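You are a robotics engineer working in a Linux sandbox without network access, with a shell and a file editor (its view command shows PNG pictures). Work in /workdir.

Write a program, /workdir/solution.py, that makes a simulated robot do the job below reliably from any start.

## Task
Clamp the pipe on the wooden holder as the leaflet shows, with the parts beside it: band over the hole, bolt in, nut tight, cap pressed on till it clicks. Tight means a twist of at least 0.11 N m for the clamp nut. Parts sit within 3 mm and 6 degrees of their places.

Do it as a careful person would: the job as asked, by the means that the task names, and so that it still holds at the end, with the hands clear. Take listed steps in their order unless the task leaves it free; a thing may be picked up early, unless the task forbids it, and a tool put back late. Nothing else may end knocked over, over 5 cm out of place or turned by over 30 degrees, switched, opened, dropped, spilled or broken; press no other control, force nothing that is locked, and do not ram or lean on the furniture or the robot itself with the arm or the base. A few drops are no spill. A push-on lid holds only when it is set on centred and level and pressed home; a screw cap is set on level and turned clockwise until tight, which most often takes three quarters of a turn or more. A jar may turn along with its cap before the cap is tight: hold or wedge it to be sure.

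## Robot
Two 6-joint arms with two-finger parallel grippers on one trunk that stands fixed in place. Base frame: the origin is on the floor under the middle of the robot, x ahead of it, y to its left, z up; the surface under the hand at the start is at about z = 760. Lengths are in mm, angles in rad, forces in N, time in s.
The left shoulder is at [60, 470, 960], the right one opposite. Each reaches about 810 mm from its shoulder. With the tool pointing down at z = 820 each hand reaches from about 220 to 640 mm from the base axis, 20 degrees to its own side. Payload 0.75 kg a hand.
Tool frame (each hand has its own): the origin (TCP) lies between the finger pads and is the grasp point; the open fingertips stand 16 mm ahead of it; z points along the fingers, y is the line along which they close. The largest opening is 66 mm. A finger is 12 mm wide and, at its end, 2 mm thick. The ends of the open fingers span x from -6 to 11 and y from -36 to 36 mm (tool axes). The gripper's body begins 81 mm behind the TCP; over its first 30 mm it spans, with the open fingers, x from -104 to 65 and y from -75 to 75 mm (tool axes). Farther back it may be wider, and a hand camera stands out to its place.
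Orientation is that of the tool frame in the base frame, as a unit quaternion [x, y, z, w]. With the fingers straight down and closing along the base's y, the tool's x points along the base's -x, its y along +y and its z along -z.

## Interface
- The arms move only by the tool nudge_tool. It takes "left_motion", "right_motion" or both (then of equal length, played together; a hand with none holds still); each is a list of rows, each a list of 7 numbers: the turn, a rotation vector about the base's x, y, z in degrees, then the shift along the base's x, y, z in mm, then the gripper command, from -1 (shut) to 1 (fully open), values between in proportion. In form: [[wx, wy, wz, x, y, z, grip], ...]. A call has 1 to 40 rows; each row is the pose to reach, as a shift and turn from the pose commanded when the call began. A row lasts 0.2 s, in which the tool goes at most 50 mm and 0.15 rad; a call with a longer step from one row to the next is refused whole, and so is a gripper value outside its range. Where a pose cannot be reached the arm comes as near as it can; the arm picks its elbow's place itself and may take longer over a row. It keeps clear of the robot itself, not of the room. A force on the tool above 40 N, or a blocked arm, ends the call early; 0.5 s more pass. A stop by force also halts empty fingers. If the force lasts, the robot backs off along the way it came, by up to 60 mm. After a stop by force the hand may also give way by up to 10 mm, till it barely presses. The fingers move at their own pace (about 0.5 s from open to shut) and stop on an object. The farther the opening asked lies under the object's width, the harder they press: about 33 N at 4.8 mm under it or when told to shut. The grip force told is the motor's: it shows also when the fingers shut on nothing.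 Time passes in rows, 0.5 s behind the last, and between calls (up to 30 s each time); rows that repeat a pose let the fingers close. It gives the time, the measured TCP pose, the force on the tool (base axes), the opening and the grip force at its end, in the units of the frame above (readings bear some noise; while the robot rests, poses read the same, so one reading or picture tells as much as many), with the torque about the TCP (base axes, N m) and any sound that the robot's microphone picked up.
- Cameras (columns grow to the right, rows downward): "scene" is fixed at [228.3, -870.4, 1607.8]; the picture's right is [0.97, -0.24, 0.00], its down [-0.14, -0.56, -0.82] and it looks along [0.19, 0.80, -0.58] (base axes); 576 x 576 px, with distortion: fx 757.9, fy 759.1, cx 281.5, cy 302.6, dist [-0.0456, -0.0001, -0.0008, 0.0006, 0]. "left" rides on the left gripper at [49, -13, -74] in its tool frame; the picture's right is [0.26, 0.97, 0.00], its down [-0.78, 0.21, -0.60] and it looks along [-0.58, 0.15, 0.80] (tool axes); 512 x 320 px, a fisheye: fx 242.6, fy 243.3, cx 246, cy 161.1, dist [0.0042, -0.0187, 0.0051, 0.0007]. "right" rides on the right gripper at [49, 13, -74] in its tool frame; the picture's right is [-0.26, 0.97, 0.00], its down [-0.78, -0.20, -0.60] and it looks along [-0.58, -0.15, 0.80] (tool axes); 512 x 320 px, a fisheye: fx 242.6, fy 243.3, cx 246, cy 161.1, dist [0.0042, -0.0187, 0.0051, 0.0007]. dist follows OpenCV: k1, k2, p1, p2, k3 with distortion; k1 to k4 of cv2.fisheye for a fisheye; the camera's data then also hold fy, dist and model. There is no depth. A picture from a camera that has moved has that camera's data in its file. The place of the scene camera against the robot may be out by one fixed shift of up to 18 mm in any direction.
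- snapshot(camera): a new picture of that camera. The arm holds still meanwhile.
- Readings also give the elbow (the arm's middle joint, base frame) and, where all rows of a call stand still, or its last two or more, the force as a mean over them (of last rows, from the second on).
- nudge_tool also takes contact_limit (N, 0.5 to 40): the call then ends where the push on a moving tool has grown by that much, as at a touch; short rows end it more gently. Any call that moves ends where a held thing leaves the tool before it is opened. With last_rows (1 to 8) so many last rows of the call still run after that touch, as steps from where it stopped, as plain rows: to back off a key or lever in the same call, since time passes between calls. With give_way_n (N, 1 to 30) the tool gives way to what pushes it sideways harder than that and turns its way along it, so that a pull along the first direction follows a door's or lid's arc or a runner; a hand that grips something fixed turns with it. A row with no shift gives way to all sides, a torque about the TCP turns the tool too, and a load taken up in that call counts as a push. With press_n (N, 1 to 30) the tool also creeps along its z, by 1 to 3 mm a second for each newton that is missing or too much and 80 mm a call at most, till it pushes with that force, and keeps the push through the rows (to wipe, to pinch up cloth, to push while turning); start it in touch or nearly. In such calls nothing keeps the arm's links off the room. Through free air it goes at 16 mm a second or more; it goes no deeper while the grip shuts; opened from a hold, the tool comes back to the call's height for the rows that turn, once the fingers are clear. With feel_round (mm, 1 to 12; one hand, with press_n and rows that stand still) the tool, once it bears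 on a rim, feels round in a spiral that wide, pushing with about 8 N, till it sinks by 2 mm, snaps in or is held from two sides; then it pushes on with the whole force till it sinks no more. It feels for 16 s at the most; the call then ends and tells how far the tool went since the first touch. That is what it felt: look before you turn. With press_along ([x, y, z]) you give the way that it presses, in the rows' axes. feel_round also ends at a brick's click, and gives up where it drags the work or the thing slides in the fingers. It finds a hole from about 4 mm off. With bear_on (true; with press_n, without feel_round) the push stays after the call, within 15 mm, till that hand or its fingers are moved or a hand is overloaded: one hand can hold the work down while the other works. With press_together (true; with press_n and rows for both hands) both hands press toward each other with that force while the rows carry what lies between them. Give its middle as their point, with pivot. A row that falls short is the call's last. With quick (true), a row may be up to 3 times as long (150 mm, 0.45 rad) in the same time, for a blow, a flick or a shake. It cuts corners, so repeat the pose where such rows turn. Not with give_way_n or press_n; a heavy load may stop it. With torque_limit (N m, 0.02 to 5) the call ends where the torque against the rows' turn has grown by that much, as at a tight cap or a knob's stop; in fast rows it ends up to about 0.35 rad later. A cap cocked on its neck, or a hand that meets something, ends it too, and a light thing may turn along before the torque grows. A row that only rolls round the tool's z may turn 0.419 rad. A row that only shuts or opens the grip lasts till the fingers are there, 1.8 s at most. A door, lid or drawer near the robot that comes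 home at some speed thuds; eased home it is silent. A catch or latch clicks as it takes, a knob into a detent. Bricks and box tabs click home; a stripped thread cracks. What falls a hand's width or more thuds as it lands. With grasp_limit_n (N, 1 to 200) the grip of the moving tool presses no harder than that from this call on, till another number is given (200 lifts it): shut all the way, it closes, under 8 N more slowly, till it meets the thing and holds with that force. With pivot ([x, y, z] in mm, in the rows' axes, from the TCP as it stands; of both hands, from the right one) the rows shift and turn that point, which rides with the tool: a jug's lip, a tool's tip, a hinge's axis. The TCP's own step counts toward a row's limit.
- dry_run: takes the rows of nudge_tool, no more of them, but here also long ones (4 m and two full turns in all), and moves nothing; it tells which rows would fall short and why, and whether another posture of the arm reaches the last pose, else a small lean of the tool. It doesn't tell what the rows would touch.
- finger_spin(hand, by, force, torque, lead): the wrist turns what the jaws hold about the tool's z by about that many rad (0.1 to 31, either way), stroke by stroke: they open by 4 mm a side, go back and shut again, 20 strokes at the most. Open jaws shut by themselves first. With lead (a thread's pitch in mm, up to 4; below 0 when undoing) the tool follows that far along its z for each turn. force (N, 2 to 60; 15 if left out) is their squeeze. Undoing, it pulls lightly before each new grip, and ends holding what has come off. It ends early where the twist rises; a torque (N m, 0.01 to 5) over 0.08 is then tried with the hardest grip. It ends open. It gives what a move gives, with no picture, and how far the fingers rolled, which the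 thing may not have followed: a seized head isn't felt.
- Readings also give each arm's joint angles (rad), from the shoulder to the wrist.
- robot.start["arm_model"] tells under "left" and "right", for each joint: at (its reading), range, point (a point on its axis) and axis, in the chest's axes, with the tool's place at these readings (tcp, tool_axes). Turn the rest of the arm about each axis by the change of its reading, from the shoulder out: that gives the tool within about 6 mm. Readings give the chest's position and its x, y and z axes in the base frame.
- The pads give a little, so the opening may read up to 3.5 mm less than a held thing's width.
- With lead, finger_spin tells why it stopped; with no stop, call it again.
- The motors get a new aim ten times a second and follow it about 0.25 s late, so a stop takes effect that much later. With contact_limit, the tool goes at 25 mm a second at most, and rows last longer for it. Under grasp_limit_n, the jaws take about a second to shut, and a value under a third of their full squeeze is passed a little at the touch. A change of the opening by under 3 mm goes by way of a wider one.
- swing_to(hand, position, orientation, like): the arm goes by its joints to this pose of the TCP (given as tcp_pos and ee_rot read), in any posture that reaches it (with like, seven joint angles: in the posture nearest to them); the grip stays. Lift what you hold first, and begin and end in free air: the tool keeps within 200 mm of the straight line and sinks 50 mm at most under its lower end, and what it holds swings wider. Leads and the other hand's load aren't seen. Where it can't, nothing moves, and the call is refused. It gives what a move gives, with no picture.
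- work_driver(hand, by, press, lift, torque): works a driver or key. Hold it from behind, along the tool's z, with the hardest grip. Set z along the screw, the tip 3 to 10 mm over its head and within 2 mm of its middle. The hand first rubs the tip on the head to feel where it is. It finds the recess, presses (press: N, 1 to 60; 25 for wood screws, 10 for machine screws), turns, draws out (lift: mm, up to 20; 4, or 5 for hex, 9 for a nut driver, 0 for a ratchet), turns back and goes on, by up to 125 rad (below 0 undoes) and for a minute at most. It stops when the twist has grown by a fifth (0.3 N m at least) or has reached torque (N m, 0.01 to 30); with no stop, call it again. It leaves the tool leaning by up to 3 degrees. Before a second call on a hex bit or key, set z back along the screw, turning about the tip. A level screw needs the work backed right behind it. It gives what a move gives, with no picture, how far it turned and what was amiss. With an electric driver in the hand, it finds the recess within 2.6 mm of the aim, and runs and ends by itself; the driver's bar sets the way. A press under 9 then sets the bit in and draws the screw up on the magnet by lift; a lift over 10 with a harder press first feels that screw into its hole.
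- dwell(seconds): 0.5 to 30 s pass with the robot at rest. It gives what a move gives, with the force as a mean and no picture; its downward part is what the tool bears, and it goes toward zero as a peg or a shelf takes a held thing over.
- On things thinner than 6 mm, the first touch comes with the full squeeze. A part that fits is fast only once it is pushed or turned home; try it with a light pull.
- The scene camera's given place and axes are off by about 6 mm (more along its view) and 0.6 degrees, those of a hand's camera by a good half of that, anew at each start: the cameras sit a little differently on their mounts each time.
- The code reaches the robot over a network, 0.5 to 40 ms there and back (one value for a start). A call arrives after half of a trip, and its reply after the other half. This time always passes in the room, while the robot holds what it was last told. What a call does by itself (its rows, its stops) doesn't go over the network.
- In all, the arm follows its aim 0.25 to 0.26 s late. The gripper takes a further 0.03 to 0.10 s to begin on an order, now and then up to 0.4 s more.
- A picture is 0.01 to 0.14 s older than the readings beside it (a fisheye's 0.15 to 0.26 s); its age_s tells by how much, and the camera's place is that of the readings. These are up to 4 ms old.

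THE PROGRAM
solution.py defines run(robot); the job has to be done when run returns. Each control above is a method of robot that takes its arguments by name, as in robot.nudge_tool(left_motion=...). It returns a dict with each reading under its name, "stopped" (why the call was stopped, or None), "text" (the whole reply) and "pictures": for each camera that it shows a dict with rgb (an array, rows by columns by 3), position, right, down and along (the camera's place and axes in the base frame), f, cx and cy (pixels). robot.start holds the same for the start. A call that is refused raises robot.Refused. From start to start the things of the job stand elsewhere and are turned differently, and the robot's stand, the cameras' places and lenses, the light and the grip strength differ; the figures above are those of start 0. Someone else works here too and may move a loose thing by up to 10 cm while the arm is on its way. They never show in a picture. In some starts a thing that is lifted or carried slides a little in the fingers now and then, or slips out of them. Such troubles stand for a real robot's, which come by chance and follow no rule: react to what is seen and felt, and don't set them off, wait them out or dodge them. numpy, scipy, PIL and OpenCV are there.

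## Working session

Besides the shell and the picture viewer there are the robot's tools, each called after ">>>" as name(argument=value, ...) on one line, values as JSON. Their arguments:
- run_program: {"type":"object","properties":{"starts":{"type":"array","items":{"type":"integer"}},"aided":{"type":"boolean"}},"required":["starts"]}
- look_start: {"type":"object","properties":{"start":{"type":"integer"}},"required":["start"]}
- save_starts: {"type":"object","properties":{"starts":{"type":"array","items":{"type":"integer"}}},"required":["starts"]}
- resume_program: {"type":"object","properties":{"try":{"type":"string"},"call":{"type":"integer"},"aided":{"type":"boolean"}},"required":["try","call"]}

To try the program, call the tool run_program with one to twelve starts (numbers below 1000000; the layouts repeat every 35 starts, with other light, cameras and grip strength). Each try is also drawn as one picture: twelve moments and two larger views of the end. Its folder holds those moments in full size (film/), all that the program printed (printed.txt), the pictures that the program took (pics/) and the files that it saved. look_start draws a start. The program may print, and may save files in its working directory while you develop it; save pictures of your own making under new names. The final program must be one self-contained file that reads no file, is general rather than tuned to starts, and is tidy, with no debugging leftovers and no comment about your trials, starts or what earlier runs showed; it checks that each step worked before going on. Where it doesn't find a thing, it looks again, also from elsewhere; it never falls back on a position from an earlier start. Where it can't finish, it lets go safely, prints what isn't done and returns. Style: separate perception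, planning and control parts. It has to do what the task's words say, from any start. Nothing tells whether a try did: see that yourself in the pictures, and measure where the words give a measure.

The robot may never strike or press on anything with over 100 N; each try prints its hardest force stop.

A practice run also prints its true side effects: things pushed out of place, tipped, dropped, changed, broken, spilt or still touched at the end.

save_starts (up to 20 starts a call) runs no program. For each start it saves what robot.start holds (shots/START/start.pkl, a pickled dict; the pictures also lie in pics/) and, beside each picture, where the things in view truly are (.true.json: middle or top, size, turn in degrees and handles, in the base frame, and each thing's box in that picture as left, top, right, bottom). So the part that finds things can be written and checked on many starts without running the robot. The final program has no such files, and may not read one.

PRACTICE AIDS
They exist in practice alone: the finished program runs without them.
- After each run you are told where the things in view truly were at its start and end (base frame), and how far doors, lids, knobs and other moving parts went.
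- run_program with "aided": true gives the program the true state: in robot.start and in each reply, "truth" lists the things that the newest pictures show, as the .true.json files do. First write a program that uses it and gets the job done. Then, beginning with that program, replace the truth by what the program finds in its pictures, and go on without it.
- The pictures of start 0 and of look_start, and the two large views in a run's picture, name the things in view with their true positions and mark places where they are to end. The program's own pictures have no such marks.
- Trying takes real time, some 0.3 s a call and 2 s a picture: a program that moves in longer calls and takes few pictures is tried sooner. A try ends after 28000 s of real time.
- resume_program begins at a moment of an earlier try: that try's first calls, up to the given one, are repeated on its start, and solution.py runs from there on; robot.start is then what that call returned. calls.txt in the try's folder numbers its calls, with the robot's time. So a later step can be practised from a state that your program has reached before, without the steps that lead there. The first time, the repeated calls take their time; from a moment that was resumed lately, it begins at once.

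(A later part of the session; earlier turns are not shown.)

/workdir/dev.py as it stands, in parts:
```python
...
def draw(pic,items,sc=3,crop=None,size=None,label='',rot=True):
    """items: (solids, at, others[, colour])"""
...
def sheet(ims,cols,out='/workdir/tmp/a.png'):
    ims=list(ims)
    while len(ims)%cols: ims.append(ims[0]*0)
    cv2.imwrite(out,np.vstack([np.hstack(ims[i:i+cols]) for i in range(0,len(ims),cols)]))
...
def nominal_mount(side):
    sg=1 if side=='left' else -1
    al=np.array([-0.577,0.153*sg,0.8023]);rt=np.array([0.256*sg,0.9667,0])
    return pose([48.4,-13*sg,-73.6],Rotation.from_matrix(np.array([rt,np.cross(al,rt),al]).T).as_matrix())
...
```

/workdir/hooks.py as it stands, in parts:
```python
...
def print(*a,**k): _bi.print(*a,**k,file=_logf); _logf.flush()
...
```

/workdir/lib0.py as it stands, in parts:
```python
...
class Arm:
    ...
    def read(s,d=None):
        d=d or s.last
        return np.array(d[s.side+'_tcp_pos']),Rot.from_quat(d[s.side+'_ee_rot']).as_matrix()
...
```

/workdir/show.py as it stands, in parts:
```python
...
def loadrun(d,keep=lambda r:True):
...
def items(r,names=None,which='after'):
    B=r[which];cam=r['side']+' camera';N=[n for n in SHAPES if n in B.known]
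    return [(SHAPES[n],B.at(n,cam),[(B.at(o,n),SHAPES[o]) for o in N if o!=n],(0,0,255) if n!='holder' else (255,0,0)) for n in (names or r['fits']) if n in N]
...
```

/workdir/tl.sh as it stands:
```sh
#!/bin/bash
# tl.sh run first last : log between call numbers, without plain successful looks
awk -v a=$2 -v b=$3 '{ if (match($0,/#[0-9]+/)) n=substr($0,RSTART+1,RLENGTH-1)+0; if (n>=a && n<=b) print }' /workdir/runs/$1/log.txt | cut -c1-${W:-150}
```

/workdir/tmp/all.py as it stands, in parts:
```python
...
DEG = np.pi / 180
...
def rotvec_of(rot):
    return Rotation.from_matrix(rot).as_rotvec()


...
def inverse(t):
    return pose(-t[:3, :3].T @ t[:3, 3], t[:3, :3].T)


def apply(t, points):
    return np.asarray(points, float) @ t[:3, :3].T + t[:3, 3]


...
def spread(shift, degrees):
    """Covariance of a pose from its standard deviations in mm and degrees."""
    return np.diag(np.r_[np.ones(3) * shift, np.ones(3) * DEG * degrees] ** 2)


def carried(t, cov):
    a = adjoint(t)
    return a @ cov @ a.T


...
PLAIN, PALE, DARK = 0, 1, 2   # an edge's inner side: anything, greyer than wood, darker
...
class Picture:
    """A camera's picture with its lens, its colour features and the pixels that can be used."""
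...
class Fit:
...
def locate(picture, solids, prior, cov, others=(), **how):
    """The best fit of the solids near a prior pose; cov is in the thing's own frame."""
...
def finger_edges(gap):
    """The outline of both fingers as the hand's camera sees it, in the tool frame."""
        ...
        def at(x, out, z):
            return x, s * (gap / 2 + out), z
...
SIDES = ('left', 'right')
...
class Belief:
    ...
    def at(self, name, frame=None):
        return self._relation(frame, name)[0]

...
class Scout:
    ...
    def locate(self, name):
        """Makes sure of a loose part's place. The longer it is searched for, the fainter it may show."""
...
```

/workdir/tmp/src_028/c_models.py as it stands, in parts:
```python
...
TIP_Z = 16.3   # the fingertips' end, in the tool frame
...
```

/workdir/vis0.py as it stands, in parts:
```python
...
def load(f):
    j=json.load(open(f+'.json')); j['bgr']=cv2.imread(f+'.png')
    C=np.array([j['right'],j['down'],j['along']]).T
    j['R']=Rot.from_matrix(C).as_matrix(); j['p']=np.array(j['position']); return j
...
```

```bash
cd /workdir && cat > tmp/m2.py <<'EOF'
from show import *
run='runs/'+sys.argv[1];side=sys.argv[2];nos=eval(sys.argv[3])
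R=loadrun(run,lambda r:r['no'] in nos and r['side']==side)
M0=nominal_mount(side);ims=[]
for r in R:
    p=Picture(r['data'])
    print({k:v for k,v in r['data'].items() if k in('f','fy','cx','cy','dist')})
    f0=locate(p,finger_edges(r['gap']),inverse(M0),carried(M0,spread(2.8,0.35)))
    f=locate(p,finger_edges(r['gap']),inverse(M0),carried(M0,spread(4,2)),tries=6000,keep=6)
    m=inverse(f.at)
    print(r['no'],'%.2f %.2f'%(f0.support,f.support),m[:3,3],rotvec_of(M0[:3,:3].T@m[:3,:3])/DEG)
    ims.append(draw(p,[(finger_edges(r['gap']),inverse(M0),(),(0,255,0)),(finger_edges(r['gap']),f.at,())],2,label=str(r['no'])))
sheet(ims,2)
EOF
./py tmp/m2.py 030_start148 left "(0,133,140,236)"
```

```text
{'f': 242.6, 'cx': 246.0, 'cy': 161.1, 'fy': 243.3, 'dist': array([ 0.  , -0.02,  0.01,  0.  ])}
0 0.23 0.25 [ 45.14 -11.6  -69.83] [ 0.61 -1.66  0.  ]
{'f': 242.6, 'cx': 246.0, 'cy': 161.1, 'fy': 243.3, 'dist': array([ 0.  , -0.02,  0.01,  0.  ])}
133 0.16 0.20 [ 42.77 -12.65 -66.42] [ 0.67 -0.59  1.55]
{'f': 242.6, 'cx': 246.0, 'cy': 161.1, 'fy': 243.3, 'dist': array([ 0.  , -0.02,  0.01,  0.  ])}
140 0.18 0.19 [ 43.95 -13.84 -69.6 ] [ 0.61 -0.93  1.79]
{'f': 242.6, 'cx': 246.0, 'cy': 161.1, 'fy': 243.3, 'dist': array([ 0.  , -0.02,  0.01,  0.  ])}
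236 0.17 0.17 [ 44.91 -13.86 -70.68] [ 0.68 -0.74  0.25]
```

View /workdir/tmp/a.png

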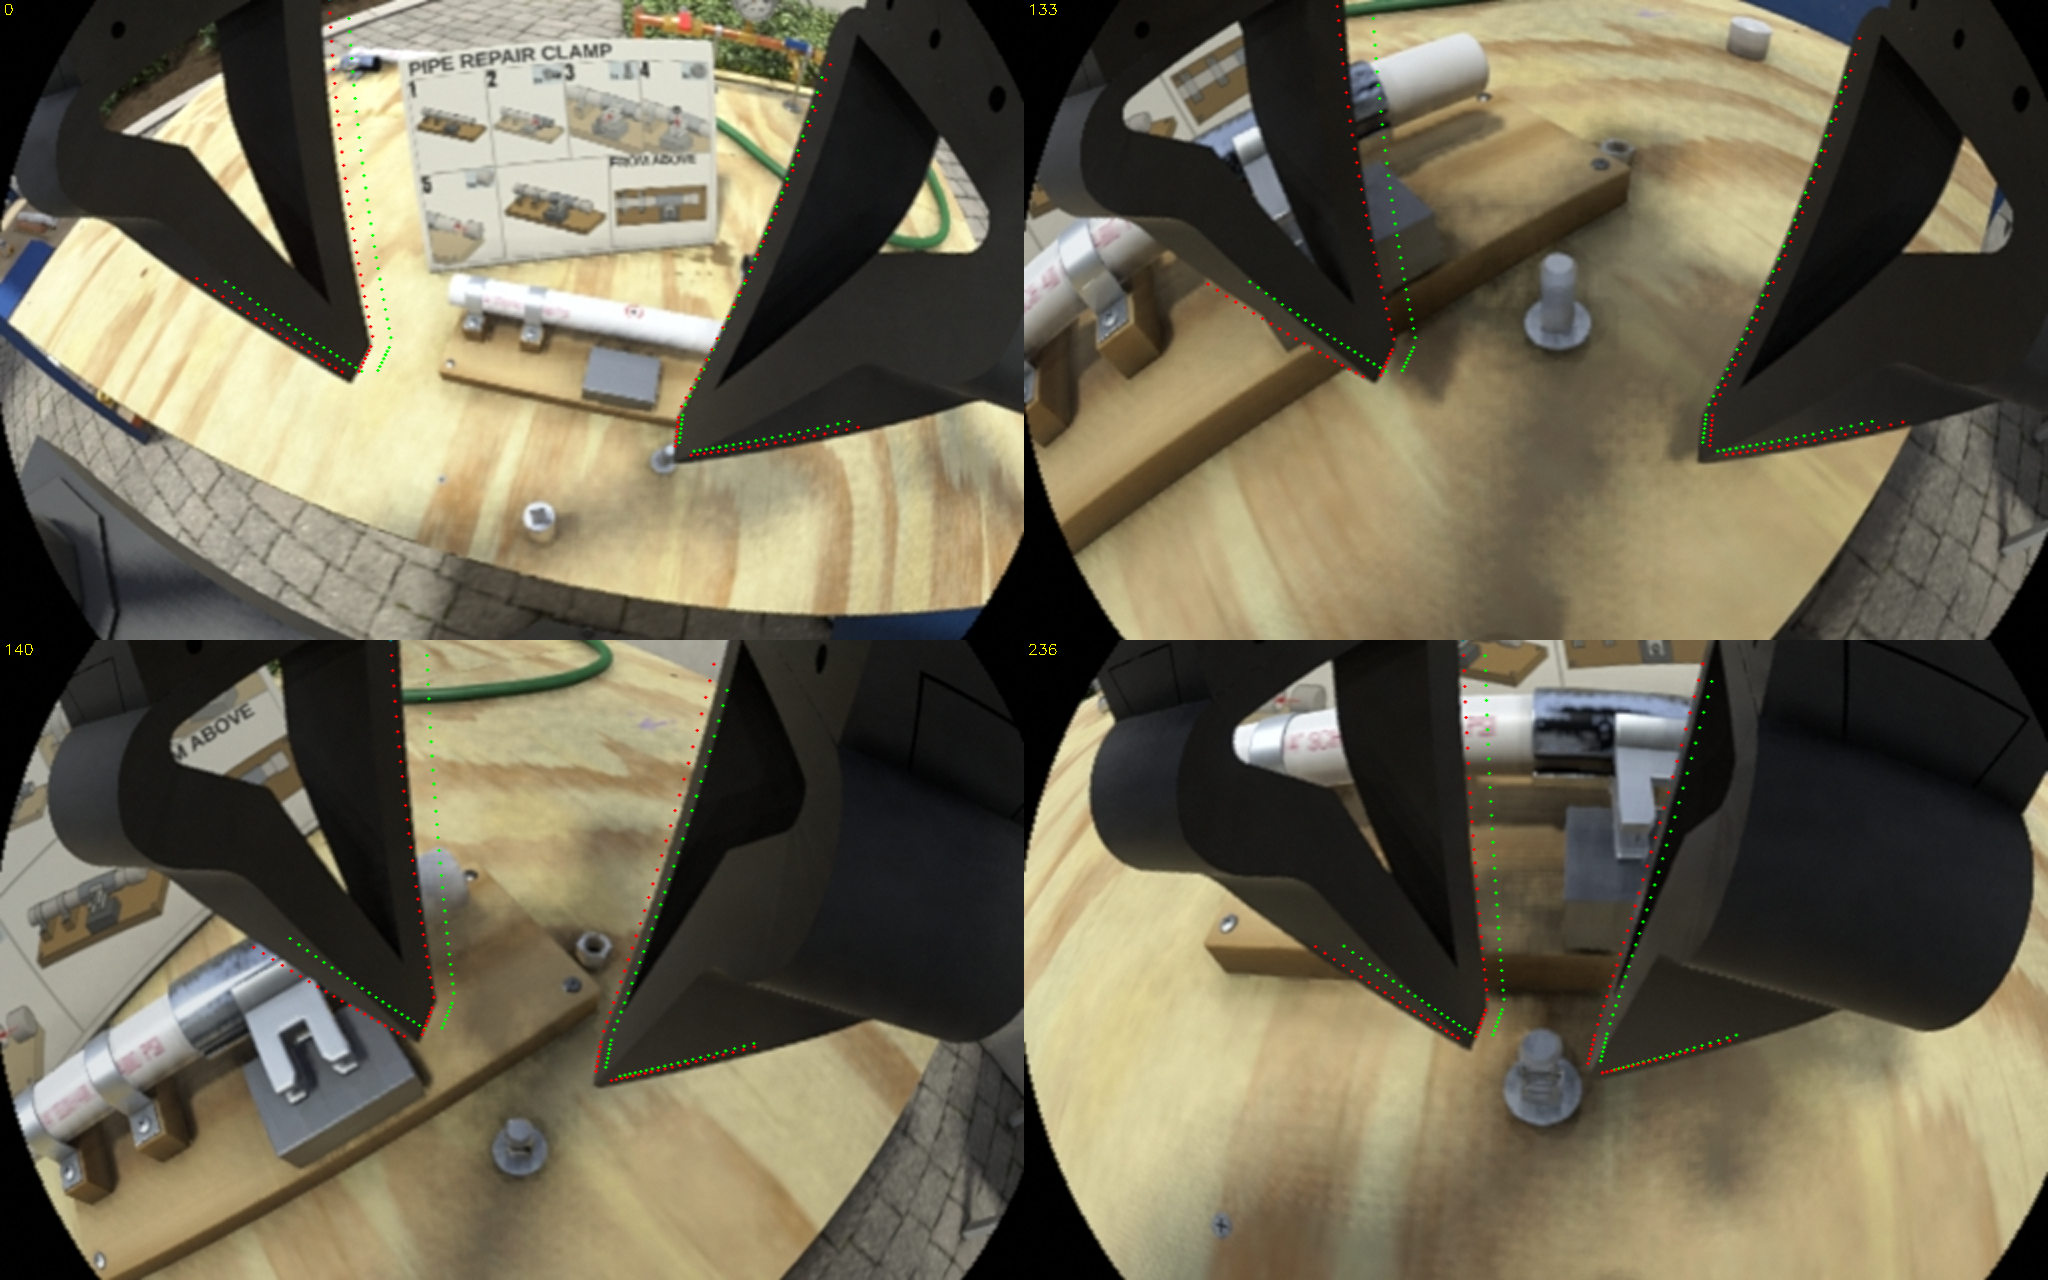

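```bash
cd /workdir && cat > tmp/m3.py <<'EOF'
from show import *
for run in sorted(sum([glob.glob('runs/%s_start*'%n) for n in sys.argv[1:]],[])):
    if not os.path.exists(run+'/pics.stream'): continue
    R=loadrun(run,lambda r:r['no']<=0 or 150<r['no']<200)
    s=run[5:]
    for side in SIDES:
        rr=[r for r in R if r['side']==side]
        r=rr[0];M0=nominal_mount(side);p=Picture(r['data'])
        f=locate(p,finger_edges(r['gap']),inverse(M0),carried(M0,spread(2.8,0.35)))
        s+='  %s #%d %.2f %s later %s'%(side[0],r['no'],f.support,(inverse(f.at)[:3,3]-M0[:3,3]).round(1),(rr[-1]['before'].at(side+' camera',side)[:3,3]-M0[:3,3]).round(1))
    print(s)
EOF
./py tmp/m3.py 029 030
```

```text
029_start107  l #0 0.28 [-3.3 -0.7  2.6] later [-3.1  0.7 -0.7]  r #0 0.26 [ 2.4 -2.4 -3.4] later [ 4.4 -2.2 -4.5]
029_start109  l #0 0.28 [2.9 0.3 5.5] later [ 3.6 -0.  -2.1]  r #0 0.15 [-0.8 -1.2  3.3] later [-0.6 -3.2 -0.2]
029_start110  l #0 0.15 [ 0.2 -2.3 -6.4] later [ 3.9 -3.6 -5.8]  r #0 0.23 [-1.4 -0.6 -0.9] later [ 0.   0.1 -1.3]
029_start111  l #0 0.26 [-2.1  1.3  1.5] later [-0.6  1.   0.5]  r #0 0.26 [-5.  -0.6 -2. ] later [-5.4  0.3 -0.3]
029_start116  l #0 0.13 [-5.8 -6.5  4. ] later [-1.7  5.1  0.9]  r #0 0.17 [ 1.4  3.3 -2.5] later [ 1.3  1.7 -2.4]
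029_start117  l #0 0.19 [ 0.1 -2.2 -1.2] later [ 2.8 -0.7 -5.2]  r #0 0.21 [-1.5  3.2  1.5] later [0.1 3.8 0.8]
029_start123  l #0 0.29 [0.3 0.8 1.7] later [ 0.6  2.3 -2.4]  r #0 0.25 [-2.7 -1.1  0.4] later [-0.6 -1.5 -2.4]
029_start129  l #0 0.42 [-0.1  1.8  6.9] later [1.2 1.8 0.6]  r #0 0.22 [ 0.4  1.9 -5.8] later [ 2.6  1.7 -7.6]
029_start130  l #0 0.18 [ 2.1 -2.7 -2.8] later [ 5.1 -2.8 -5.2]  r #0 0.23 [-2.9 -0.8  3.7] later [-1.4 -0.2  2.5]
029_start135  l #0 0.23 [ 2.9 -2.  -4.2] later [ 1.4  1.2 -1.1]  r #0 0.13 [ 0.1  3.1 -2.1] later [ 3.4  2.7 -4.4]
030_start140  l #0 0.15 [ 2.4 -0.9 -1.9] later [ 1.5 -1.2 -1.5]  r #0 0.16 [3.3 0.4 0. ] later [ 1.2 -0.7 -2.1]
030_start141  l #0 0.20 [-0.9  1.2 -2.8] later [ 1.8  0.6 -3.5]  r #0 0.19 [-2.  -0.8  1.4] later [-0.3 -0.3  0.4]
030_start142  l #0 0.36 [ 1.3 -0.2  0.9] later [ 2.4 -1.6 -4.2]  r #0 0.21 [-3.3  1.  -3.2] later [-1.5  1.7 -2.9]
030_start143  l #0 0.25 [ 1.3 -1.8  1.4] later [ 2.5 -0.3 -2.3]  r #0 0.22 [ 0.5  0.1 -2.3] later [-0.7  0.7 -1.5]
030_start144  l #0 0.16 [-2.3  2.  -1.9] later [-2.3  2.5 -2.1]  r #0 0.21 [ 1.   2.4 -2.8] later [ 2.3  1.3 -4.1]
030_start145  l #0 0.24 [-2.   1.6  3.7] later [-1.2 -0.1 -4.2]  r #0 0.19 [1.3 0.4 0.1] later [ 0.6  1.6 -2.7]
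030_start146  l #0 0.20 [ 6.9  1.1 -6.7] later [ 4.6 -1.2 -3.6]  r #0 0.28 [-4.8 -1.   6.4] later [-3.2 -1.   4.6]
030_start147  l #0 0.30 [-4.1  1.8  3.2] later [-4.4 -0.6  2. ]  r #0 0.26 [ 3.9  0.2 -5.3] later [ 6.8  0.7 -6. ]
030_start148  l #0 0.23 [-3.4 -1.5  4.4] later [-3.9 -1.4  2.1]  r #0 0.24 [-2.4 -0.9  0.9] later [-3.   0.9 -1.6]
030_start149  l #0 0.13 [ 0.2  2.2 -2.2] later [-0.6  2.9 -2.4]  r #0 0.36 [-2.2 -1.4  2.2] later [-1.  -1.1 -4.8]
```

```bash
cd /workdir && ls -d tmp/src_*; for d in tmp/src_017 tmp/src_019 tmp/src_020 tmp/src_024 tmp/src_026; do echo "== $d"; sed -n '/^def finger_edges/,/return strokes/p' $d/c_models.py | tail -8; sed -n '/^class Stroke/,/def hides/p' $d/b_fit.py | grep -A3 "def edges"; grep -n "kind == DARK" -A1 $d/b_fit.py; done
```

```text
tmp/src_017
tmp/src_018
tmp/src_019
tmp/src_020
tmp/src_021
tmp/src_022
tmp/src_024
tmp/src_025
tmp/src_026
tmp/src_028
== tmp/src_017
    strokes = []
    for s in (-1, 1):
        def at(x, out, z):
            return x, s * (gap / 2 + out), z
        strokes += [Stroke([at(7.2, 0, TIP_Z), at(-0.2, 0, TIP_Z)], s * -Z, DARK, 1.0),
                    Stroke([at(-1.16, 0, TIP_Z), at(-24.5, 6.3, -50)], s * -X, DARK, 2.5),
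                    Stroke([at(8.16, 2.75, TIP_Z), at(15.65, 17.84, -20)], s * X, DARK, 2.0)]
    return strokes
    def edges(self, eye):
        yield self.points, self.tangents, np.cross(self.tangents, self.normal), \
            self.kind, self.weight

250:    if kind == DARK:
251-        return size * (lighter > 0)
== tmp/src_019
    strokes = []
    for s in (-1, 1):
        def at(x, out, z):
            return x, s * (gap / 2 + out), z
        strokes += [Stroke([at(7.2, 0, TIP_Z), at(-0.2, 0, TIP_Z)], s * -Z, DARK, 1.0),
                    Stroke([at(-1.16, 0, TIP_Z), at(-24.5, 6.3, -50)], s * -X, DARK, 2.5),
                    Stroke([at(8.16, 2.75, TIP_Z), at(15.65, 17.84, -20)], s * X, DARK, 2.0)]
    return strokes
    def edges(self, eye):
        yield self.points, self.tangents, np.cross(self.tangents, self.normal), \
            self.kind, self.weight

250:    if kind == DARK:
251-        return size * (lighter > 0)
== tmp/src_020
    strokes = []
    for s in (-1, 1):
        def at(x, out, z):
            return x, s * (gap / 2 + out), z
        strokes += [Stroke([at(7.2, 0, TIP_Z), at(-0.2, 0, TIP_Z)], s * -Z, DARK, 1.0),
                    Stroke([at(-1.16, 0, TIP_Z), at(-24.5, 6.3, -50)], s * -X, DARK, 2.5),
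                    Stroke([at(8.16, 2.75, TIP_Z), at(15.65, 17.84, -20)], s * X, DARK, 2.0)]
    return strokes
    def edges(self, eye):
        yield self.points, self.tangents, np.cross(self.tangents, self.normal), \
            self.kind, self.weight

253:    if kind == DARK:
254-        return size * (lighter > 0)
== tmp/src_024
    strokes = []
    for s in (-1, 1):
        def at(x, out, z):
            return x, s * (gap / 2 + out), z
        strokes += [Stroke([at(7.2, 0, TIP_Z), at(-0.2, 0, TIP_Z)], s * -Z, DARK, 1.0),
                    Stroke([at(-1.16, 0, TIP_Z), at(-24.5, 6.3, -50)], s * -X, DARK, 2.5),
                    Stroke([at(8.16, 2.75, TIP_Z), at(15.65, 17.84, -20)], s * X, DARK, 2.0)]
    return strokes
    def edges(self, eye):
        yield self.points, self.tangents, np.cross(self.tangents, self.normal), \
            self.kind, self.weight

243:    if kind == DARK:
244-        return size * (lighter > 0)
== tmp/src_026
    strokes = []
    for s in (-1, 1):
        def at(x, out, z):
            return x, s * (gap / 2 + out), z
        strokes += [Stroke([at(7.2, 0, TIP_Z), at(-0.2, 0, TIP_Z)], s * -Z, DARK, 1.0),
                    Stroke([at(-1.16, 0, TIP_Z), at(-24.5, 6.3, -50)], s * -X, DARK, 2.5),
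                    Stroke([at(8.16, 2.75, TIP_Z), at(15.65, 17.84, -20)], s * X, DARK, 2.0)]
    return strokes
    def edges(self, eye):
        yield self.points, self.tangents, np.cross(self.tangents, self.normal), \
            self.kind, self.weight

243:    if kind == DARK:
244-        return size * (lighter > 0)
```

```bash
cd /workdir && python3 - <<'EOF'
f='src/c_models.py';s=open(f).read()
s=s.replace("at(-24.5, 6.3, -50)], s * -X, DARK","at(-24.5, 6.3, -50)], s * X, DARK").replace("at(15.65, 17.84, -20)], s * X, DARK","at(15.65, 17.84, -20)], s * -X, DARK")
open(f,'w').write(s)
EOF
cat > tmp/m3.py <<'EOF'
from show import *
out=[]
for run in sorted(sum([glob.glob('runs/%s_start*'%n) for n in sys.argv[1:]],[])):
    if not os.path.exists(run+'/pics.stream'): continue
    R=loadrun(run,lambda r:r['no']<=330)
    s=run[5:]
    for side in SIDES:
        rr=[r for r in R if r['side']==side];M0=nominal_mount(side)
        op=[r for r in rr if r['gap']>20 and not r['holding'][side]]
        op=op[::max(1,len(op)//8)]
        T=[];S=[]
        for r in op:
            f=locate(Picture(r['data']),finger_edges(r['gap']),inverse(M0),carried(M0,spread(2.8,0.35)),tries=1200,keep=2)
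            S.append(f.support)
            if f.support>0.5:T.append(apply(f.at,(3.5,0,TIP_Z)))
        T=np.array(T);r=[r for r in rr if r['no']<=200][-1]
        e=apply(r['before'].at(side+' camera',side),np.median(T,0))-(3.5,0,TIP_Z);out.append(e)
        s+='  %s sup %.2f..%.2f sd %s true tip in believed tool %s'%(side[0],min(S),max(S),T.std(0).round(1),e.round(1))
    print(s,flush=True)
print(np.mean(out,0),np.std(out,0))
EOF
./py tmp/m3.py 029 030
```

```text
029_start107  l sup 0.64..0.81 sd [0.  0.1 0.3] true tip in believed tool [ 0.2 -0.3 -0.9]  r sup 0.66..0.81 sd [0.  0.1 0.1] true tip in believed tool [-0.2  0.5 -0.2]
029_start109  l sup 0.38..0.77 sd [0.4 0.6 2.7] true tip in believed tool [-0.4 -0.1 -0.5]  r sup 0.44..0.79 sd [0.  0.  0.1] true tip in believed tool [-0.1 -1.4 -3.7]
029_start110  l sup 0.68..0.73 sd [0.  0.2 0.4] true tip in believed tool [ 0.2 -1.  -0.7]  r sup 0.58..0.79 sd [0.  0.2 0.6] true tip in believed tool [-0.4  0.4  0.1]
029_start111  l sup 0.61..0.82 sd [0.  0.  0.2] true tip in believed tool [-0.8 -0.4 -0.6]  r sup 0.56..0.79 sd [0.  0.1 0.3] true tip in believed tool [-0.2 -0.  -0.2]
029_start116  l sup 0.56..0.72 sd [0.1 0.3 0.6] true tip in believed tool [ 0.2 -0.4 -1.2]  r sup 0.64..0.70 sd [0.1 0.  0.2] true tip in believed tool [ 1.2 -1.2 -0.5]
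029_start117  l sup 0.42..0.77 sd [0.1 0.2 0.8] true tip in believed tool [ 0.2  1.8 -4.2]  r sup 0.71..0.80 sd [0.  0.1 0.3] true tip in believed tool [-0.4  0.2  0.8]
029_start123  l sup 0.47..0.83 sd [0.  0.2 0.4] true tip in believed tool [ 0.3 -0.1 -1.4]  r sup 0.68..0.78 sd [0.  0.  0.2] true tip in believed tool [ 0.5 -0.2 -2.3]
029_start129  l sup 0.62..0.85 sd [0.  0.2 0.6] true tip in believed tool [ 0.3  0.2 -0.6]  r sup 0.63..0.71 sd [0.1 0.1 0.2] true tip in believed tool [-0.6 -0.3 -1.6]
029_start130  l sup 0.48..0.78 sd [0.  0.2 0.4] true tip in believed tool [ 0.7  0.2 -2.6]  r sup 0.60..0.78 sd [0.  0.1 0.1] true tip in believed tool [-0.2  0.6 -0.4]
029_start135  l sup 0.58..0.76 sd [0.1 0.2 0.6] true tip in believed tool [-0.2  0.2 -2.5]  r sup 0.63..0.73 sd [0.  0.1 0.2] true tip in believed tool [ 0.3 -0.6 -2.2]
030_start140  l sup 0.43..0.79 sd [0.1 0.1 0.4] true tip in believed tool [ 0.1 -0.3 -0.2]  r sup 0.57..0.74 sd [0.1 0.1 0.4] true tip in believed tool [-0.4 -0.6 -2.4]
030_start141  l sup 0.55..0.80 sd [0.  0.2 0.6] true tip in believed tool [-0.  -0.2 -0.6]  r sup 0.59..0.78 sd [0.  0.1 0.2] true tip in believed tool [ 0.1  0.3 -0.6]
030_start142  l sup 0.53..0.79 sd [0.4 0.7 2.7] true tip in believed tool [-0.3 -1.1  0.7]  r sup 0.62..0.79 sd [0.  0.  0.1] true tip in believed tool [-0.3  0.2  0.6]
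030_start143  l sup 0.36..0.76 sd [0.3 0.5 2. ] true tip in believed tool [ 1.5 -0.  -0.5]  r sup 0.62..0.72 sd [0.1 0.1 0.2] true tip in believed tool [0.3 0.6 0.1]
030_start144  l sup 0.52..0.86 sd [0.  0.1 0.2] true tip in believed tool [ 0.2 -0.2  0.5]  r sup 0.30..0.79 sd [0.  0.  0.2] true tip in believed tool [ 0.6 -0.5 -1.8]
030_start145  l sup 0.64..0.79 sd [0.  0.  0.1] true tip in believed tool [-0.  -1.4 -1.2]  r sup 0.50..0.76 sd [0.1 0.3 1. ] true tip in believed tool [ 0.1 -0.   0. ]
030_start146  l sup 0.61..0.76 sd [0.  0.1 0.2] true tip in believed tool [-0.3 -1.4 -1.6]  r sup 0.72..0.83 sd [0.  0.1 0.1] true tip in believed tool [-0.2 -0.  -1.3]
030_start147  l sup 0.65..0.79 sd [0.  0.1 0.2] true tip in believed tool [ 0.3 -1.1  0.4]  r sup 0.68..0.79 sd [0.  0.1 0.2] true tip in believed tool [ 0.   0.5 -0.4]
030_start148  l sup 0.59..0.78 sd [0.  0.1 0.3] true tip in believed tool [ 0.3  0.4 -2.9]  r sup 0.69..0.78 sd [0.  0.1 0.2] true tip in believed tool [-0.   0.3 -0.1]
030_start149  l sup 0.53..0.76 sd [0.  0.2 0.5] true tip in believed tool [ 0.9  0.1 -1.3]  r sup 0.48..0.82 sd [0.  0.  0.1] true tip in believed tool [ 0.4  0.2 -0.6]
[ 0.1  -0.16 -0.97] [0.44 0.65 1.16]
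```

```bash
cd /workdir
cat src/a_geometry.py | sed -n 1,95p; cat > tmp/m4.py <<'EOF'
from show import *
D=[]
for run in sorted(sum([glob.glob('runs/%s_start*'%n) for n in sys.argv[1:]],[])):
    if not os.path.exists(run+'/pics.stream'): continue
    R=loadrun(run,lambda r:r['no']<=140 and r['gap']>20 and not r['holding'][r['side']])
    for side in SIDES:
        rr=[r for r in R if r['side']==side][:10];M0=nominal_mount(side)
        for k,r in enumerate(rr):
            t=time.process_time()
            f=locate(Picture(r['data']),finger_edges(r['gap']),inverse(M0),carried(M0,spread(2.8,0.35)),tries=1500,keep=3)
            D.append(dict(run=run[5:],side=side,k=k,no=r['no'],gap=r['gap'],sup=f.support,tip=apply(f.at,(3.5,0,TIP_Z)),at=f.at,info=f.info,t=time.process_time()-t))
pickle.dump(D,open('tmp/m4.pkl','wb'))
EOF
time ./py tmp/m4.py 026 027 029 030
```

```text
"""Clamp the pipe on the wooden holder: band over the hole, bolt in, nut tight, cap on.

The program has five parts: geometry, perception, planning, control and the job itself.
Lengths are in mm and angles in rad unless a name says degrees; poses are 4 x 4 matrices.
"""
import itertools

import cv2
import numpy as np
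from scipy.spatial import ConvexHull
from scipy.spatial.transform import Rotation

# ======================================================================================
# Geometry
# ======================================================================================

X, Y, Z = np.eye(3)
DEG = np.pi / 180


def unit(v):
    v = np.asarray(v, float)
    return v / (np.linalg.norm(v, axis=-1, keepdims=True) + 1e-12)


def turn(rotvec):
    return cv2.Rodrigues(np.asarray(rotvec, float))[0]


def rotvec_of(rot):
    return Rotation.from_matrix(rot).as_rotvec()


def pose(pos=(0, 0, 0), rot=None):
    t = np.eye(4)
    t[:3, 3] = pos
    if rot is not None:
        t[:3, :3] = rot
    return t


def spin(axis, angle):
    return pose(rot=turn(np.asarray(axis, float) * angle))


def inverse(t):
    return pose(-t[:3, :3].T @ t[:3, 3], t[:3, :3].T)


def apply(t, points):
    return np.asarray(points, float) @ t[:3, :3].T + t[:3, 3]


def twist_pose(d):
    """The pose of a small motion given as (shift, rotation vector)."""
    return pose(d[:3], turn(d[3:]))


def twist_of(t):
    return np.r_[t[:3, 3], rotvec_of(t[:3, :3])]


def skew(v):
    return np.array([[0, -v[2], v[1]], [v[2], 0, -v[0]], [-v[1], v[0], 0]])


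def adjoint(t):
    """Carries a small motion from the frame t into the frame that t is given in."""
    rot = t[:3, :3]
    return np.block([[rot, skew(t[:3, 3]) @ rot], [np.zeros((3, 3)), rot]])


def spread(shift, degrees):
    """Covariance of a pose from its standard deviations in mm and degrees."""
    return np.diag(np.r_[np.ones(3) * shift, np.ones(3) * DEG * degrees] ** 2)


def carried(t, cov):
    a = adjoint(t)
    return a @ cov @ a.T


def wrap(angle, period=2 * np.pi):
    return (angle + period / 2) % period - period / 2


def yaw_of(t):
    return np.arctan2(t[1, 0] - t[0, 1], t[0, 0] + t[1, 1])


def slerp(a, b, s):
    """The pose at the share s of the straight way from a to b."""
    rot = turn(s * rotvec_of(b[:3, :3] @ a[:3, :3].T)) @ a[:3, :3]
    return pose(a[:3, 3] + s * (b[:3, 3] - a[:3, 3]), rot)

real	0m21.862s
user	0m19.170s
sys	0m1.861s
```

```bash
cd /workdir && cat > tmp/m5.py <<'EOF'
from dev import *
D=pickle.load(open('tmp/m4.pkl','rb'));G={}
for d in D:G.setdefault((d['run'],d['side']),[]).append(d)
print(len(G),len(D),np.mean([d['t'] for d in D]))
rot=[];pos=[]
for k,g in G.items():
    top=sorted(g,key=lambda d:-d['sup'])[:5];m=np.median([d['tip'] for d in top],0)
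    for d in g:d['e']=d['tip']-m
    M0=nominal_mount(k[1]);rot.append(np.mean([rotvec_of(M0[:3,:3].T@inverse(d['at'])[:3,:3])/DEG for d in top],0));pos.append(inverse(top[0]['at'])[:3,3]-M0[:3,3])
    bad=[(d['k'],int(d['gap']),round(d['sup'],2),round(float(np.linalg.norm(d['e'])),1)) for d in g if np.linalg.norm(d['e'])>1]
    if bad: print(k,'best %.2f'%top[0]['sup'],[tuple(map(float,b)) for b in bad])
for a,b in ((0,.5),(.5,.55),(.55,.6),(.6,.65),(.65,.7),(.7,.75),(.75,1)):
    e=np.array([d['e'][2] for d in D if a<=d['sup']<b]);print(a,len(e),e.mean().round(2),e.std().round(2),np.abs(e).max().round(1))
for a,b in ((20,30),(30,50),(50,60),(60,70)):
    e=np.array([d['e'] for d in D if a<=d['gap']<b and d['sup']>.6]);print('gap',a,len(e),len(e) and (e.mean(0),e.std(0)))
print('rot',np.mean(rot,0),np.std(rot,0),'pos',np.mean(pos,0),np.std(pos,0))
EOF
./py tmp/m5.py
```

```text
52 520 0.03132060196346154
('027_start18', 'left') best 0.82 [(4.0, 65.0, 0.53, 7.7), (6.0, 65.0, 0.52, 7.2), (8.0, 65.0, 0.57, 7.4)]
('029_start110', 'left') best 0.73 [(7.0, 66.0, 0.47, 7.8)]
('029_start116', 'left') best 0.72 [(0.0, 66.0, 0.72, 1.2)]
('029_start116', 'right') best 0.76 [(9.0, 65.0, 0.63, 1.0)]
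('030_start140', 'left') best 0.79 [(7.0, 66.0, 0.45, 7.6)]
('030_start142', 'left') best 0.81 [(7.0, 65.0, 0.61, 8.1)]
('030_start144', 'right') best 0.82 [(0.0, 65.0, 0.3, 7.5)]
0 6 -3.4 3.68 7.2
0.5 10 -1.46 2.81 7.3
0.55 21 -0.29 1.52 7.0
0.6 20 -0.34 1.67 7.5
0.65 76 -0.03 0.28 0.9
0.7 180 0.02 0.21 1.1
0.75 207 0.0 0.16 0.9
gap 20 0 0
gap 30 0 0
gap 50 15 (array([ 0.01,  0.03, -0.04]), array([0.03, 0.14, 0.51]))
gap 60 468 (array([-0.01,  0.01, -0.01]), array([0.12, 0.13, 0.4 ]))
rot [-0.01  0.04  0.05] [0.17 0.15 0.24] pos [ 0.36  0.31 -1.01] [2.58 2.03 2.62]
```

```bash
cd /workdir && W=150 ./tl.sh 030_start146 170 345 | grep -E "find|plan|Setback|MOVED|PICK|PUT|inspect|set_gap|review"; echo ...; W=150 ./tl.sh 030_start146 478 503 | grep -v "band ok"; cat src/m_scout.py
```

```text
  #170 review {'band': np.True_, 'bolt': np.True_}
  #176 inspect 0.00
  #184 find nut 0.53 ('(114 -333 7)', 'T', '(-74 72 4)') n4
  #188 inspect 0.00
  #188 find nut 0.52 ('(115 -333 7)', 'T', '(-74 72 4)') n4
  #192 inspect 0.00
  #196 find nut 0.56 ('(120 -332 0)', 'T', '(-74 72 4)') n6
  #202 inspect 0.00
  #202 find nut 0.54 ('(121 -332 0)', 'T', '(-74 72 4)') n6
  #208 inspect 0.00
  #217 find nut 0.34 ('(-56 141 18)', 'T', '(-74 72 4)') n4
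  #236 find nut 0.56 ('(-73 72 0)', 'T', '(-74 72 4)') n8
  MOVED nut [393.0, 32.0, 764.0] -> [370.0, 87.0, 764.0] -132.0 0 at #238
  #241 inspect 0.00
  #241 find nut 0.54 ('(-73 72 0)', 'T', '(-97 127 4)') n8
  #245 inspect 0.00
  #264 find nut 0.49 ('(116 -332 7)', 'T', '(-97 127 4)') n16
  #270 inspect 0.00
  #270 find nut 0.49 ('(116 -332 7)', 'T', '(-97 127 4)') n16
  #276 inspect 0.00
  #300 find nut 0.53 ('(116 -332 7)', 'T', '(-97 127 4)') n26
  #306 inspect 0.00
  #306 find nut 0.53 ('(116 -332 7)', 'T', '(-97 127 4)') n26
  #312 inspect 0.00
Setback: the nut was not found.
  #319 review {'band': np.True_, 'bolt': np.True_, 'nut': np.True_}
  #327 find nut 0.52 ('(115 -333 8)', 'T', '(-97 127 4)') n4
  #333 inspect 0.00
  #333 find nut 0.57 ('(120 -334 7)', 'T', '(-97 127 4)') n4
  #339 inspect 0.00
  #343 find nut 0.53 ('(127 -336 8)', 'T', '(-97 127 4)') n6
...
  #478 set_gap r 13.7 f 25.8
CENTRE  #478 t1322
  #479 step r (-0.5 0.8 1.0)(-1.0 0.2 0.1) F(-7 -7 -1) tip(-38.9 -0.3 66.6)
  #481 roll 300 True q5 2.613 lag 16 M 0.21 gap 13.7 tip(-37.2 -0.8 70.5) F(-4 -4 0)
  #483 r nut ok 0.30 n68 d1.1/1 (-37.3 3.0 63.4) t1 y20 E(0.9 -0.2 -0.4) T t0 y-40
  #485 settle r True n1 q2 0.92 (-0.7 -0.7 -1.6)(-0.4 0.1 0.2) F(7 9 -1)
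  #487 roll -300 True q5 -2.621 lag -4 M -0.14 gap 23.5 tip(-42.8 5.3 65.6) F(1 3 1)
  #492 settle r True n5 q2 0.91 (-0.7 -0.3 1.9)(-0.5 -0.4 0.4) F(-1 -2 0)
  #493 set_gap r 0.0 f 20.5
  #498 settle r True n4 q2 0.92 (-1.1 0.0 0.8)(-0.5 -0.6 0.2) F(1 3 1)
  #499 set_gap r 0.0 f 19.6
Setback: the fingers did not find the nut.
FREE_HANDS  #500 t1378

# ======================================================================================
# Control: moving the cameras to find things
# ======================================================================================

ON_HOLDER = {'band': 0.28, 'bolt': 0.2, 'nut': 0.21, 'cap': 0.28}   # the least support of a part there


def nearest_first(point, handicap=lambda side: 0):
    return sorted(SIDES, key=lambda side: np.linalg.norm(SHOULDERS[side] - point) + handicap(side))


class Scout:
    """Finds the things of the job, and finds them again when they are gone."""

    def __init__(self, hands):
        self.hands, self.belief, self.eyes = hands, hands.belief, hands.eyes
        self.shunned = {name: [] for name in LOOSE}   # places that proved wrong

    def on_holder(self, *point):
        return apply(self.belief.at('holder'), point)

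    def picture_of(self, point, distance, sides=None, slant=0.0, **way):
        """A picture of a point from the nearer arm, the other one being out of the way."""
        hands = self.hands
        for side in sides or nearest_first(point):
            hands.planner.booked = {s: [] for s in SIDES}
            hands.park(other_side(side))
            if hands.view(side, point, distance, bearing=easy_bearing(side, point) + slant, **way):
                return self.eyes.picture(side)
        return None

    def find_holder(self):
        pictures = [self.eyes.picture(side, self.hands.robot.start['pictures'][side]) for side in SIDES]
        further = (self.picture_of(np.array([x, y, TABLE_Z]), 330, slant=slant, dip=50, over=170)
                   for x, slant in ((500, 0), (540, 25), (460, -25)) for y in (120, -20, 260))
        for picture in filter(None, itertools.chain(pictures, further)):
            self.eyes.find_holder(picture)
            if 'holder' in self.belief.known:
                self.eyes.find_leaflet(picture)
                if self.confirm_holder():
                    return
        raise Lost('the holder was not found')

    def confirm_holder(self):
        """Looks at the holder from several sides, which also tells the errors of both arms."""
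        belief, seen = self.belief, 0
        for side, slants in (('left', (20, -30)), ('right', (25, -15))):
            for slant, dip in zip(slants, (50, 38)):
                picture = self.picture_of(self.on_holder(-20, -20, 40), 210, [side], slant, dip=dip, over=90)
                seen += bool(picture and self.eyes.see(picture, 'holder', 0.3))
                if picture and 'leaflet' in belief.known:
                    self.eyes.see(picture, 'leaflet', 0.38)
                elif picture:
                    self.eyes.find_leaflet(picture)
        if seen < 2:
            belief.drop('holder')
            belief.drop('leaflet')
        return seen >= 2

    def find_leaflet(self):
        for y, slant in ((60, 0), (0, -15), (120, 15)):
            if 'leaflet' not in self.belief.known:
                picture = self.picture_of(self.on_holder(130, y, 70), 370, None, slant, dip=28, over=150)
                if picture:
                    self.eyes.find_leaflet(picture)

    def sweep(self, survey, views):
        """Takes pictures until each open place of a survey is in so many of them."""
        points = survey.open_places()
        for _ in range(4 * views):
            lack = np.maximum(views - survey.views_of(points), 0)
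            if (lack > 0).mean() < 0.06 and lack.max(initial=0) < views:
                return
            near = np.linalg.norm(points[:, None] - points, axis=2) < 130
            weights = near[(near @ lack ** 2).argmax()] * lack
            target = weights @ points / weights.sum()
            slant = (0, 30, -30)[len(survey.pictures) % 3]
            sides = nearest_first(target, lambda side: 3000 * survey.glare(side))
            picture = self.picture_of(target, 215, sides, slant, dip=62, over=100)
            if picture:
                self.eyes.see(picture, 'holder', 0.33)
                survey.add(picture)
            else:
                points = points[np.linalg.norm(points - target, axis=1) > 60]

    def rounds(self, near=None):
        """Surveys round a place, of the board, and of the whole table, each with ever more views.

        With each come the number of views and the worth that a find needs in it.
        """
        regions = [((self.on_holder(-30, -95, 0), (190, 290)), ((2, 0.52), (3, 0.47), (5, 0.4)))]
        if near is not None:
            regions[:0] = [((near, (140, 140)), ((2, 0.52), (3, 0.48))),
                           ((self.on_holder(-13, 20, 0), (70, 150), True), ((3, 0.52),))]
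        for region, demands in regions:
            survey = Survey(self.belief, *region)
            for views, least in demands:
                self.sweep(survey, views)
                yield survey, views, least

    def pick_out(self, survey, names, views, least):
        """Takes in the standing parts that a survey shows well enough; of look-alikes, the surest first."""
        def find(name):
            return survey.find(name, ways=slice(0, 1), count=2 * views)

        found = {name: find(name) for name in names if name not in self.belief.known}
        while found:
            name = max(found, key=lambda name: found[name][0])
            worth, at = found.pop(name)
            if worth < least:
                return
            self.eyes.on_table(name, at, 4, 8)
            for other, (worth, there) in found.items():
                if worth > least and np.linalg.norm(there[:2, 3] - at[:2, 3]) < 35:
                    found[other] = find(other)

    def look_round(self):
        self.find_holder()
        self.find_leaflet()
        for survey, views, least in self.rounds():
            for group in (('band',), ('cap',), ('socket', 'bolt', 'nut')):
                self.pick_out(survey, group, views, least)
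            if self.belief.known.issuperset(LOOSE):
                break
        self.hands.chooser.bare = survey.bare_wood()

    def inspect(self, name, newly_found=False):
        """Looks closely at a part, from more sides while in doubt; tells how surely it is there, 1 being sure."""
        belief, eyes, shares, votes = self.belief, self.eyes, [], 0.0
        wanted = {'bolt': 3, 'nut': 2, 'cap': 3 if newly_found else 1}.get(name, 1)
        for slant, order in ((0, 1), (40, 1), (-40, 1), (0, -1)):
            point = belief.at(name)[:3, 3] + 6 * Z
            picture = self.picture_of(point, 145, nearest_first(point)[::order], slant, dip=50, over=45)
            if picture is None:
                continue
            if name == 'nut' and belief.at(name)[2, 2] > 0.9:
                eyes.find_flats(picture)
            sure = self.hands.sure(name)
            shares.append(eyes.see(picture, name, FAINT * sure) / sure)
            if shares.count(0) > 1:
                return 0.0
            if name == 'cap' and newly_found and shares[-1]:
                votes += eyes.mouth_vote(picture)
            if len(shares) >= wanted and max(shares) > 1 and min(shares) > CLEAR:
                break
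        if votes < 0:
            belief.reframe('cap', pose(CAP_SIDE * Z) @ spin(Y, np.pi))
        return max(shares, default=1) if all(share > CLEAR for share in shares) else np.mean(sorted(shares)[-3:])

    def shun(self, name):
        """What was taken for a part is something else."""
        self.shunned[name].append(self.belief.at(name)[:2, 3])
        self.belief.drop(name)

    def locate(self, name):
        """Makes sure of a loose part's place. The longer it is searched for, the fainter it may show."""
        belief, tried, doubtful = self.belief, [], [(0.0, None)]

        def is_sure(newly_found):
            share = self.inspect(name, newly_found)
            if share < 1:
                doubtful.append((share, belief.at(name, 'holder')))
                belief.drop(name)
            return share >= 1

        if name in belief.known and is_sure(False):
            return
        near = belief.at(name)[:3, 3] if name in belief.slots else None
        for number, (survey, views, least) in enumerate(self.rounds(near)):
            for _ in range(2):
                worth, at = survey.find(name, self.shunned[name] + tried, count=2 * views)
                if worth < least - 0.06:
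                    break
                tried.append(at[:2, 3])
                self.eyes.on_table(name, at, 4, 8)
                if is_sure(True):
                    return
            share, place = max(doubtful, key=lambda find: find[0])
            if share > 0.85 - 0.07 * number:
                self.eyes.on_table(name, belief.at('holder') @ place, 2, 4)
                return
        self.shunned[name] = []
        raise Lost(f'the {name} was not found')

    def review(self, names):
        """Looks at the holder from several sides; tells for each part whether it is on it."""
        supports, bolt_xs = {name: [] for name in ON_HOLDER if name in names}, []
        for slant in (0, 35, -35) if names else ():
            picture = self.picture_of(self.on_holder(-25, -25, 55), 160, None, slant, dip=55, over=70)
            if picture and self.eyes.see(picture, 'holder'):
                for name, found in supports.items():
                    found.append(self.eyes.find_mounted([picture], name))
                if 'bolt' in names:
                    bolt_xs.append(self.belief.at('bolt', 'holder')[0, 3])
        if bolt_xs:
            self.eyes.bolt_in_slot(np.median(bolt_xs))
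        return {name: np.median(found) > ON_HOLDER[name] for name, found in supports.items() if found}
```

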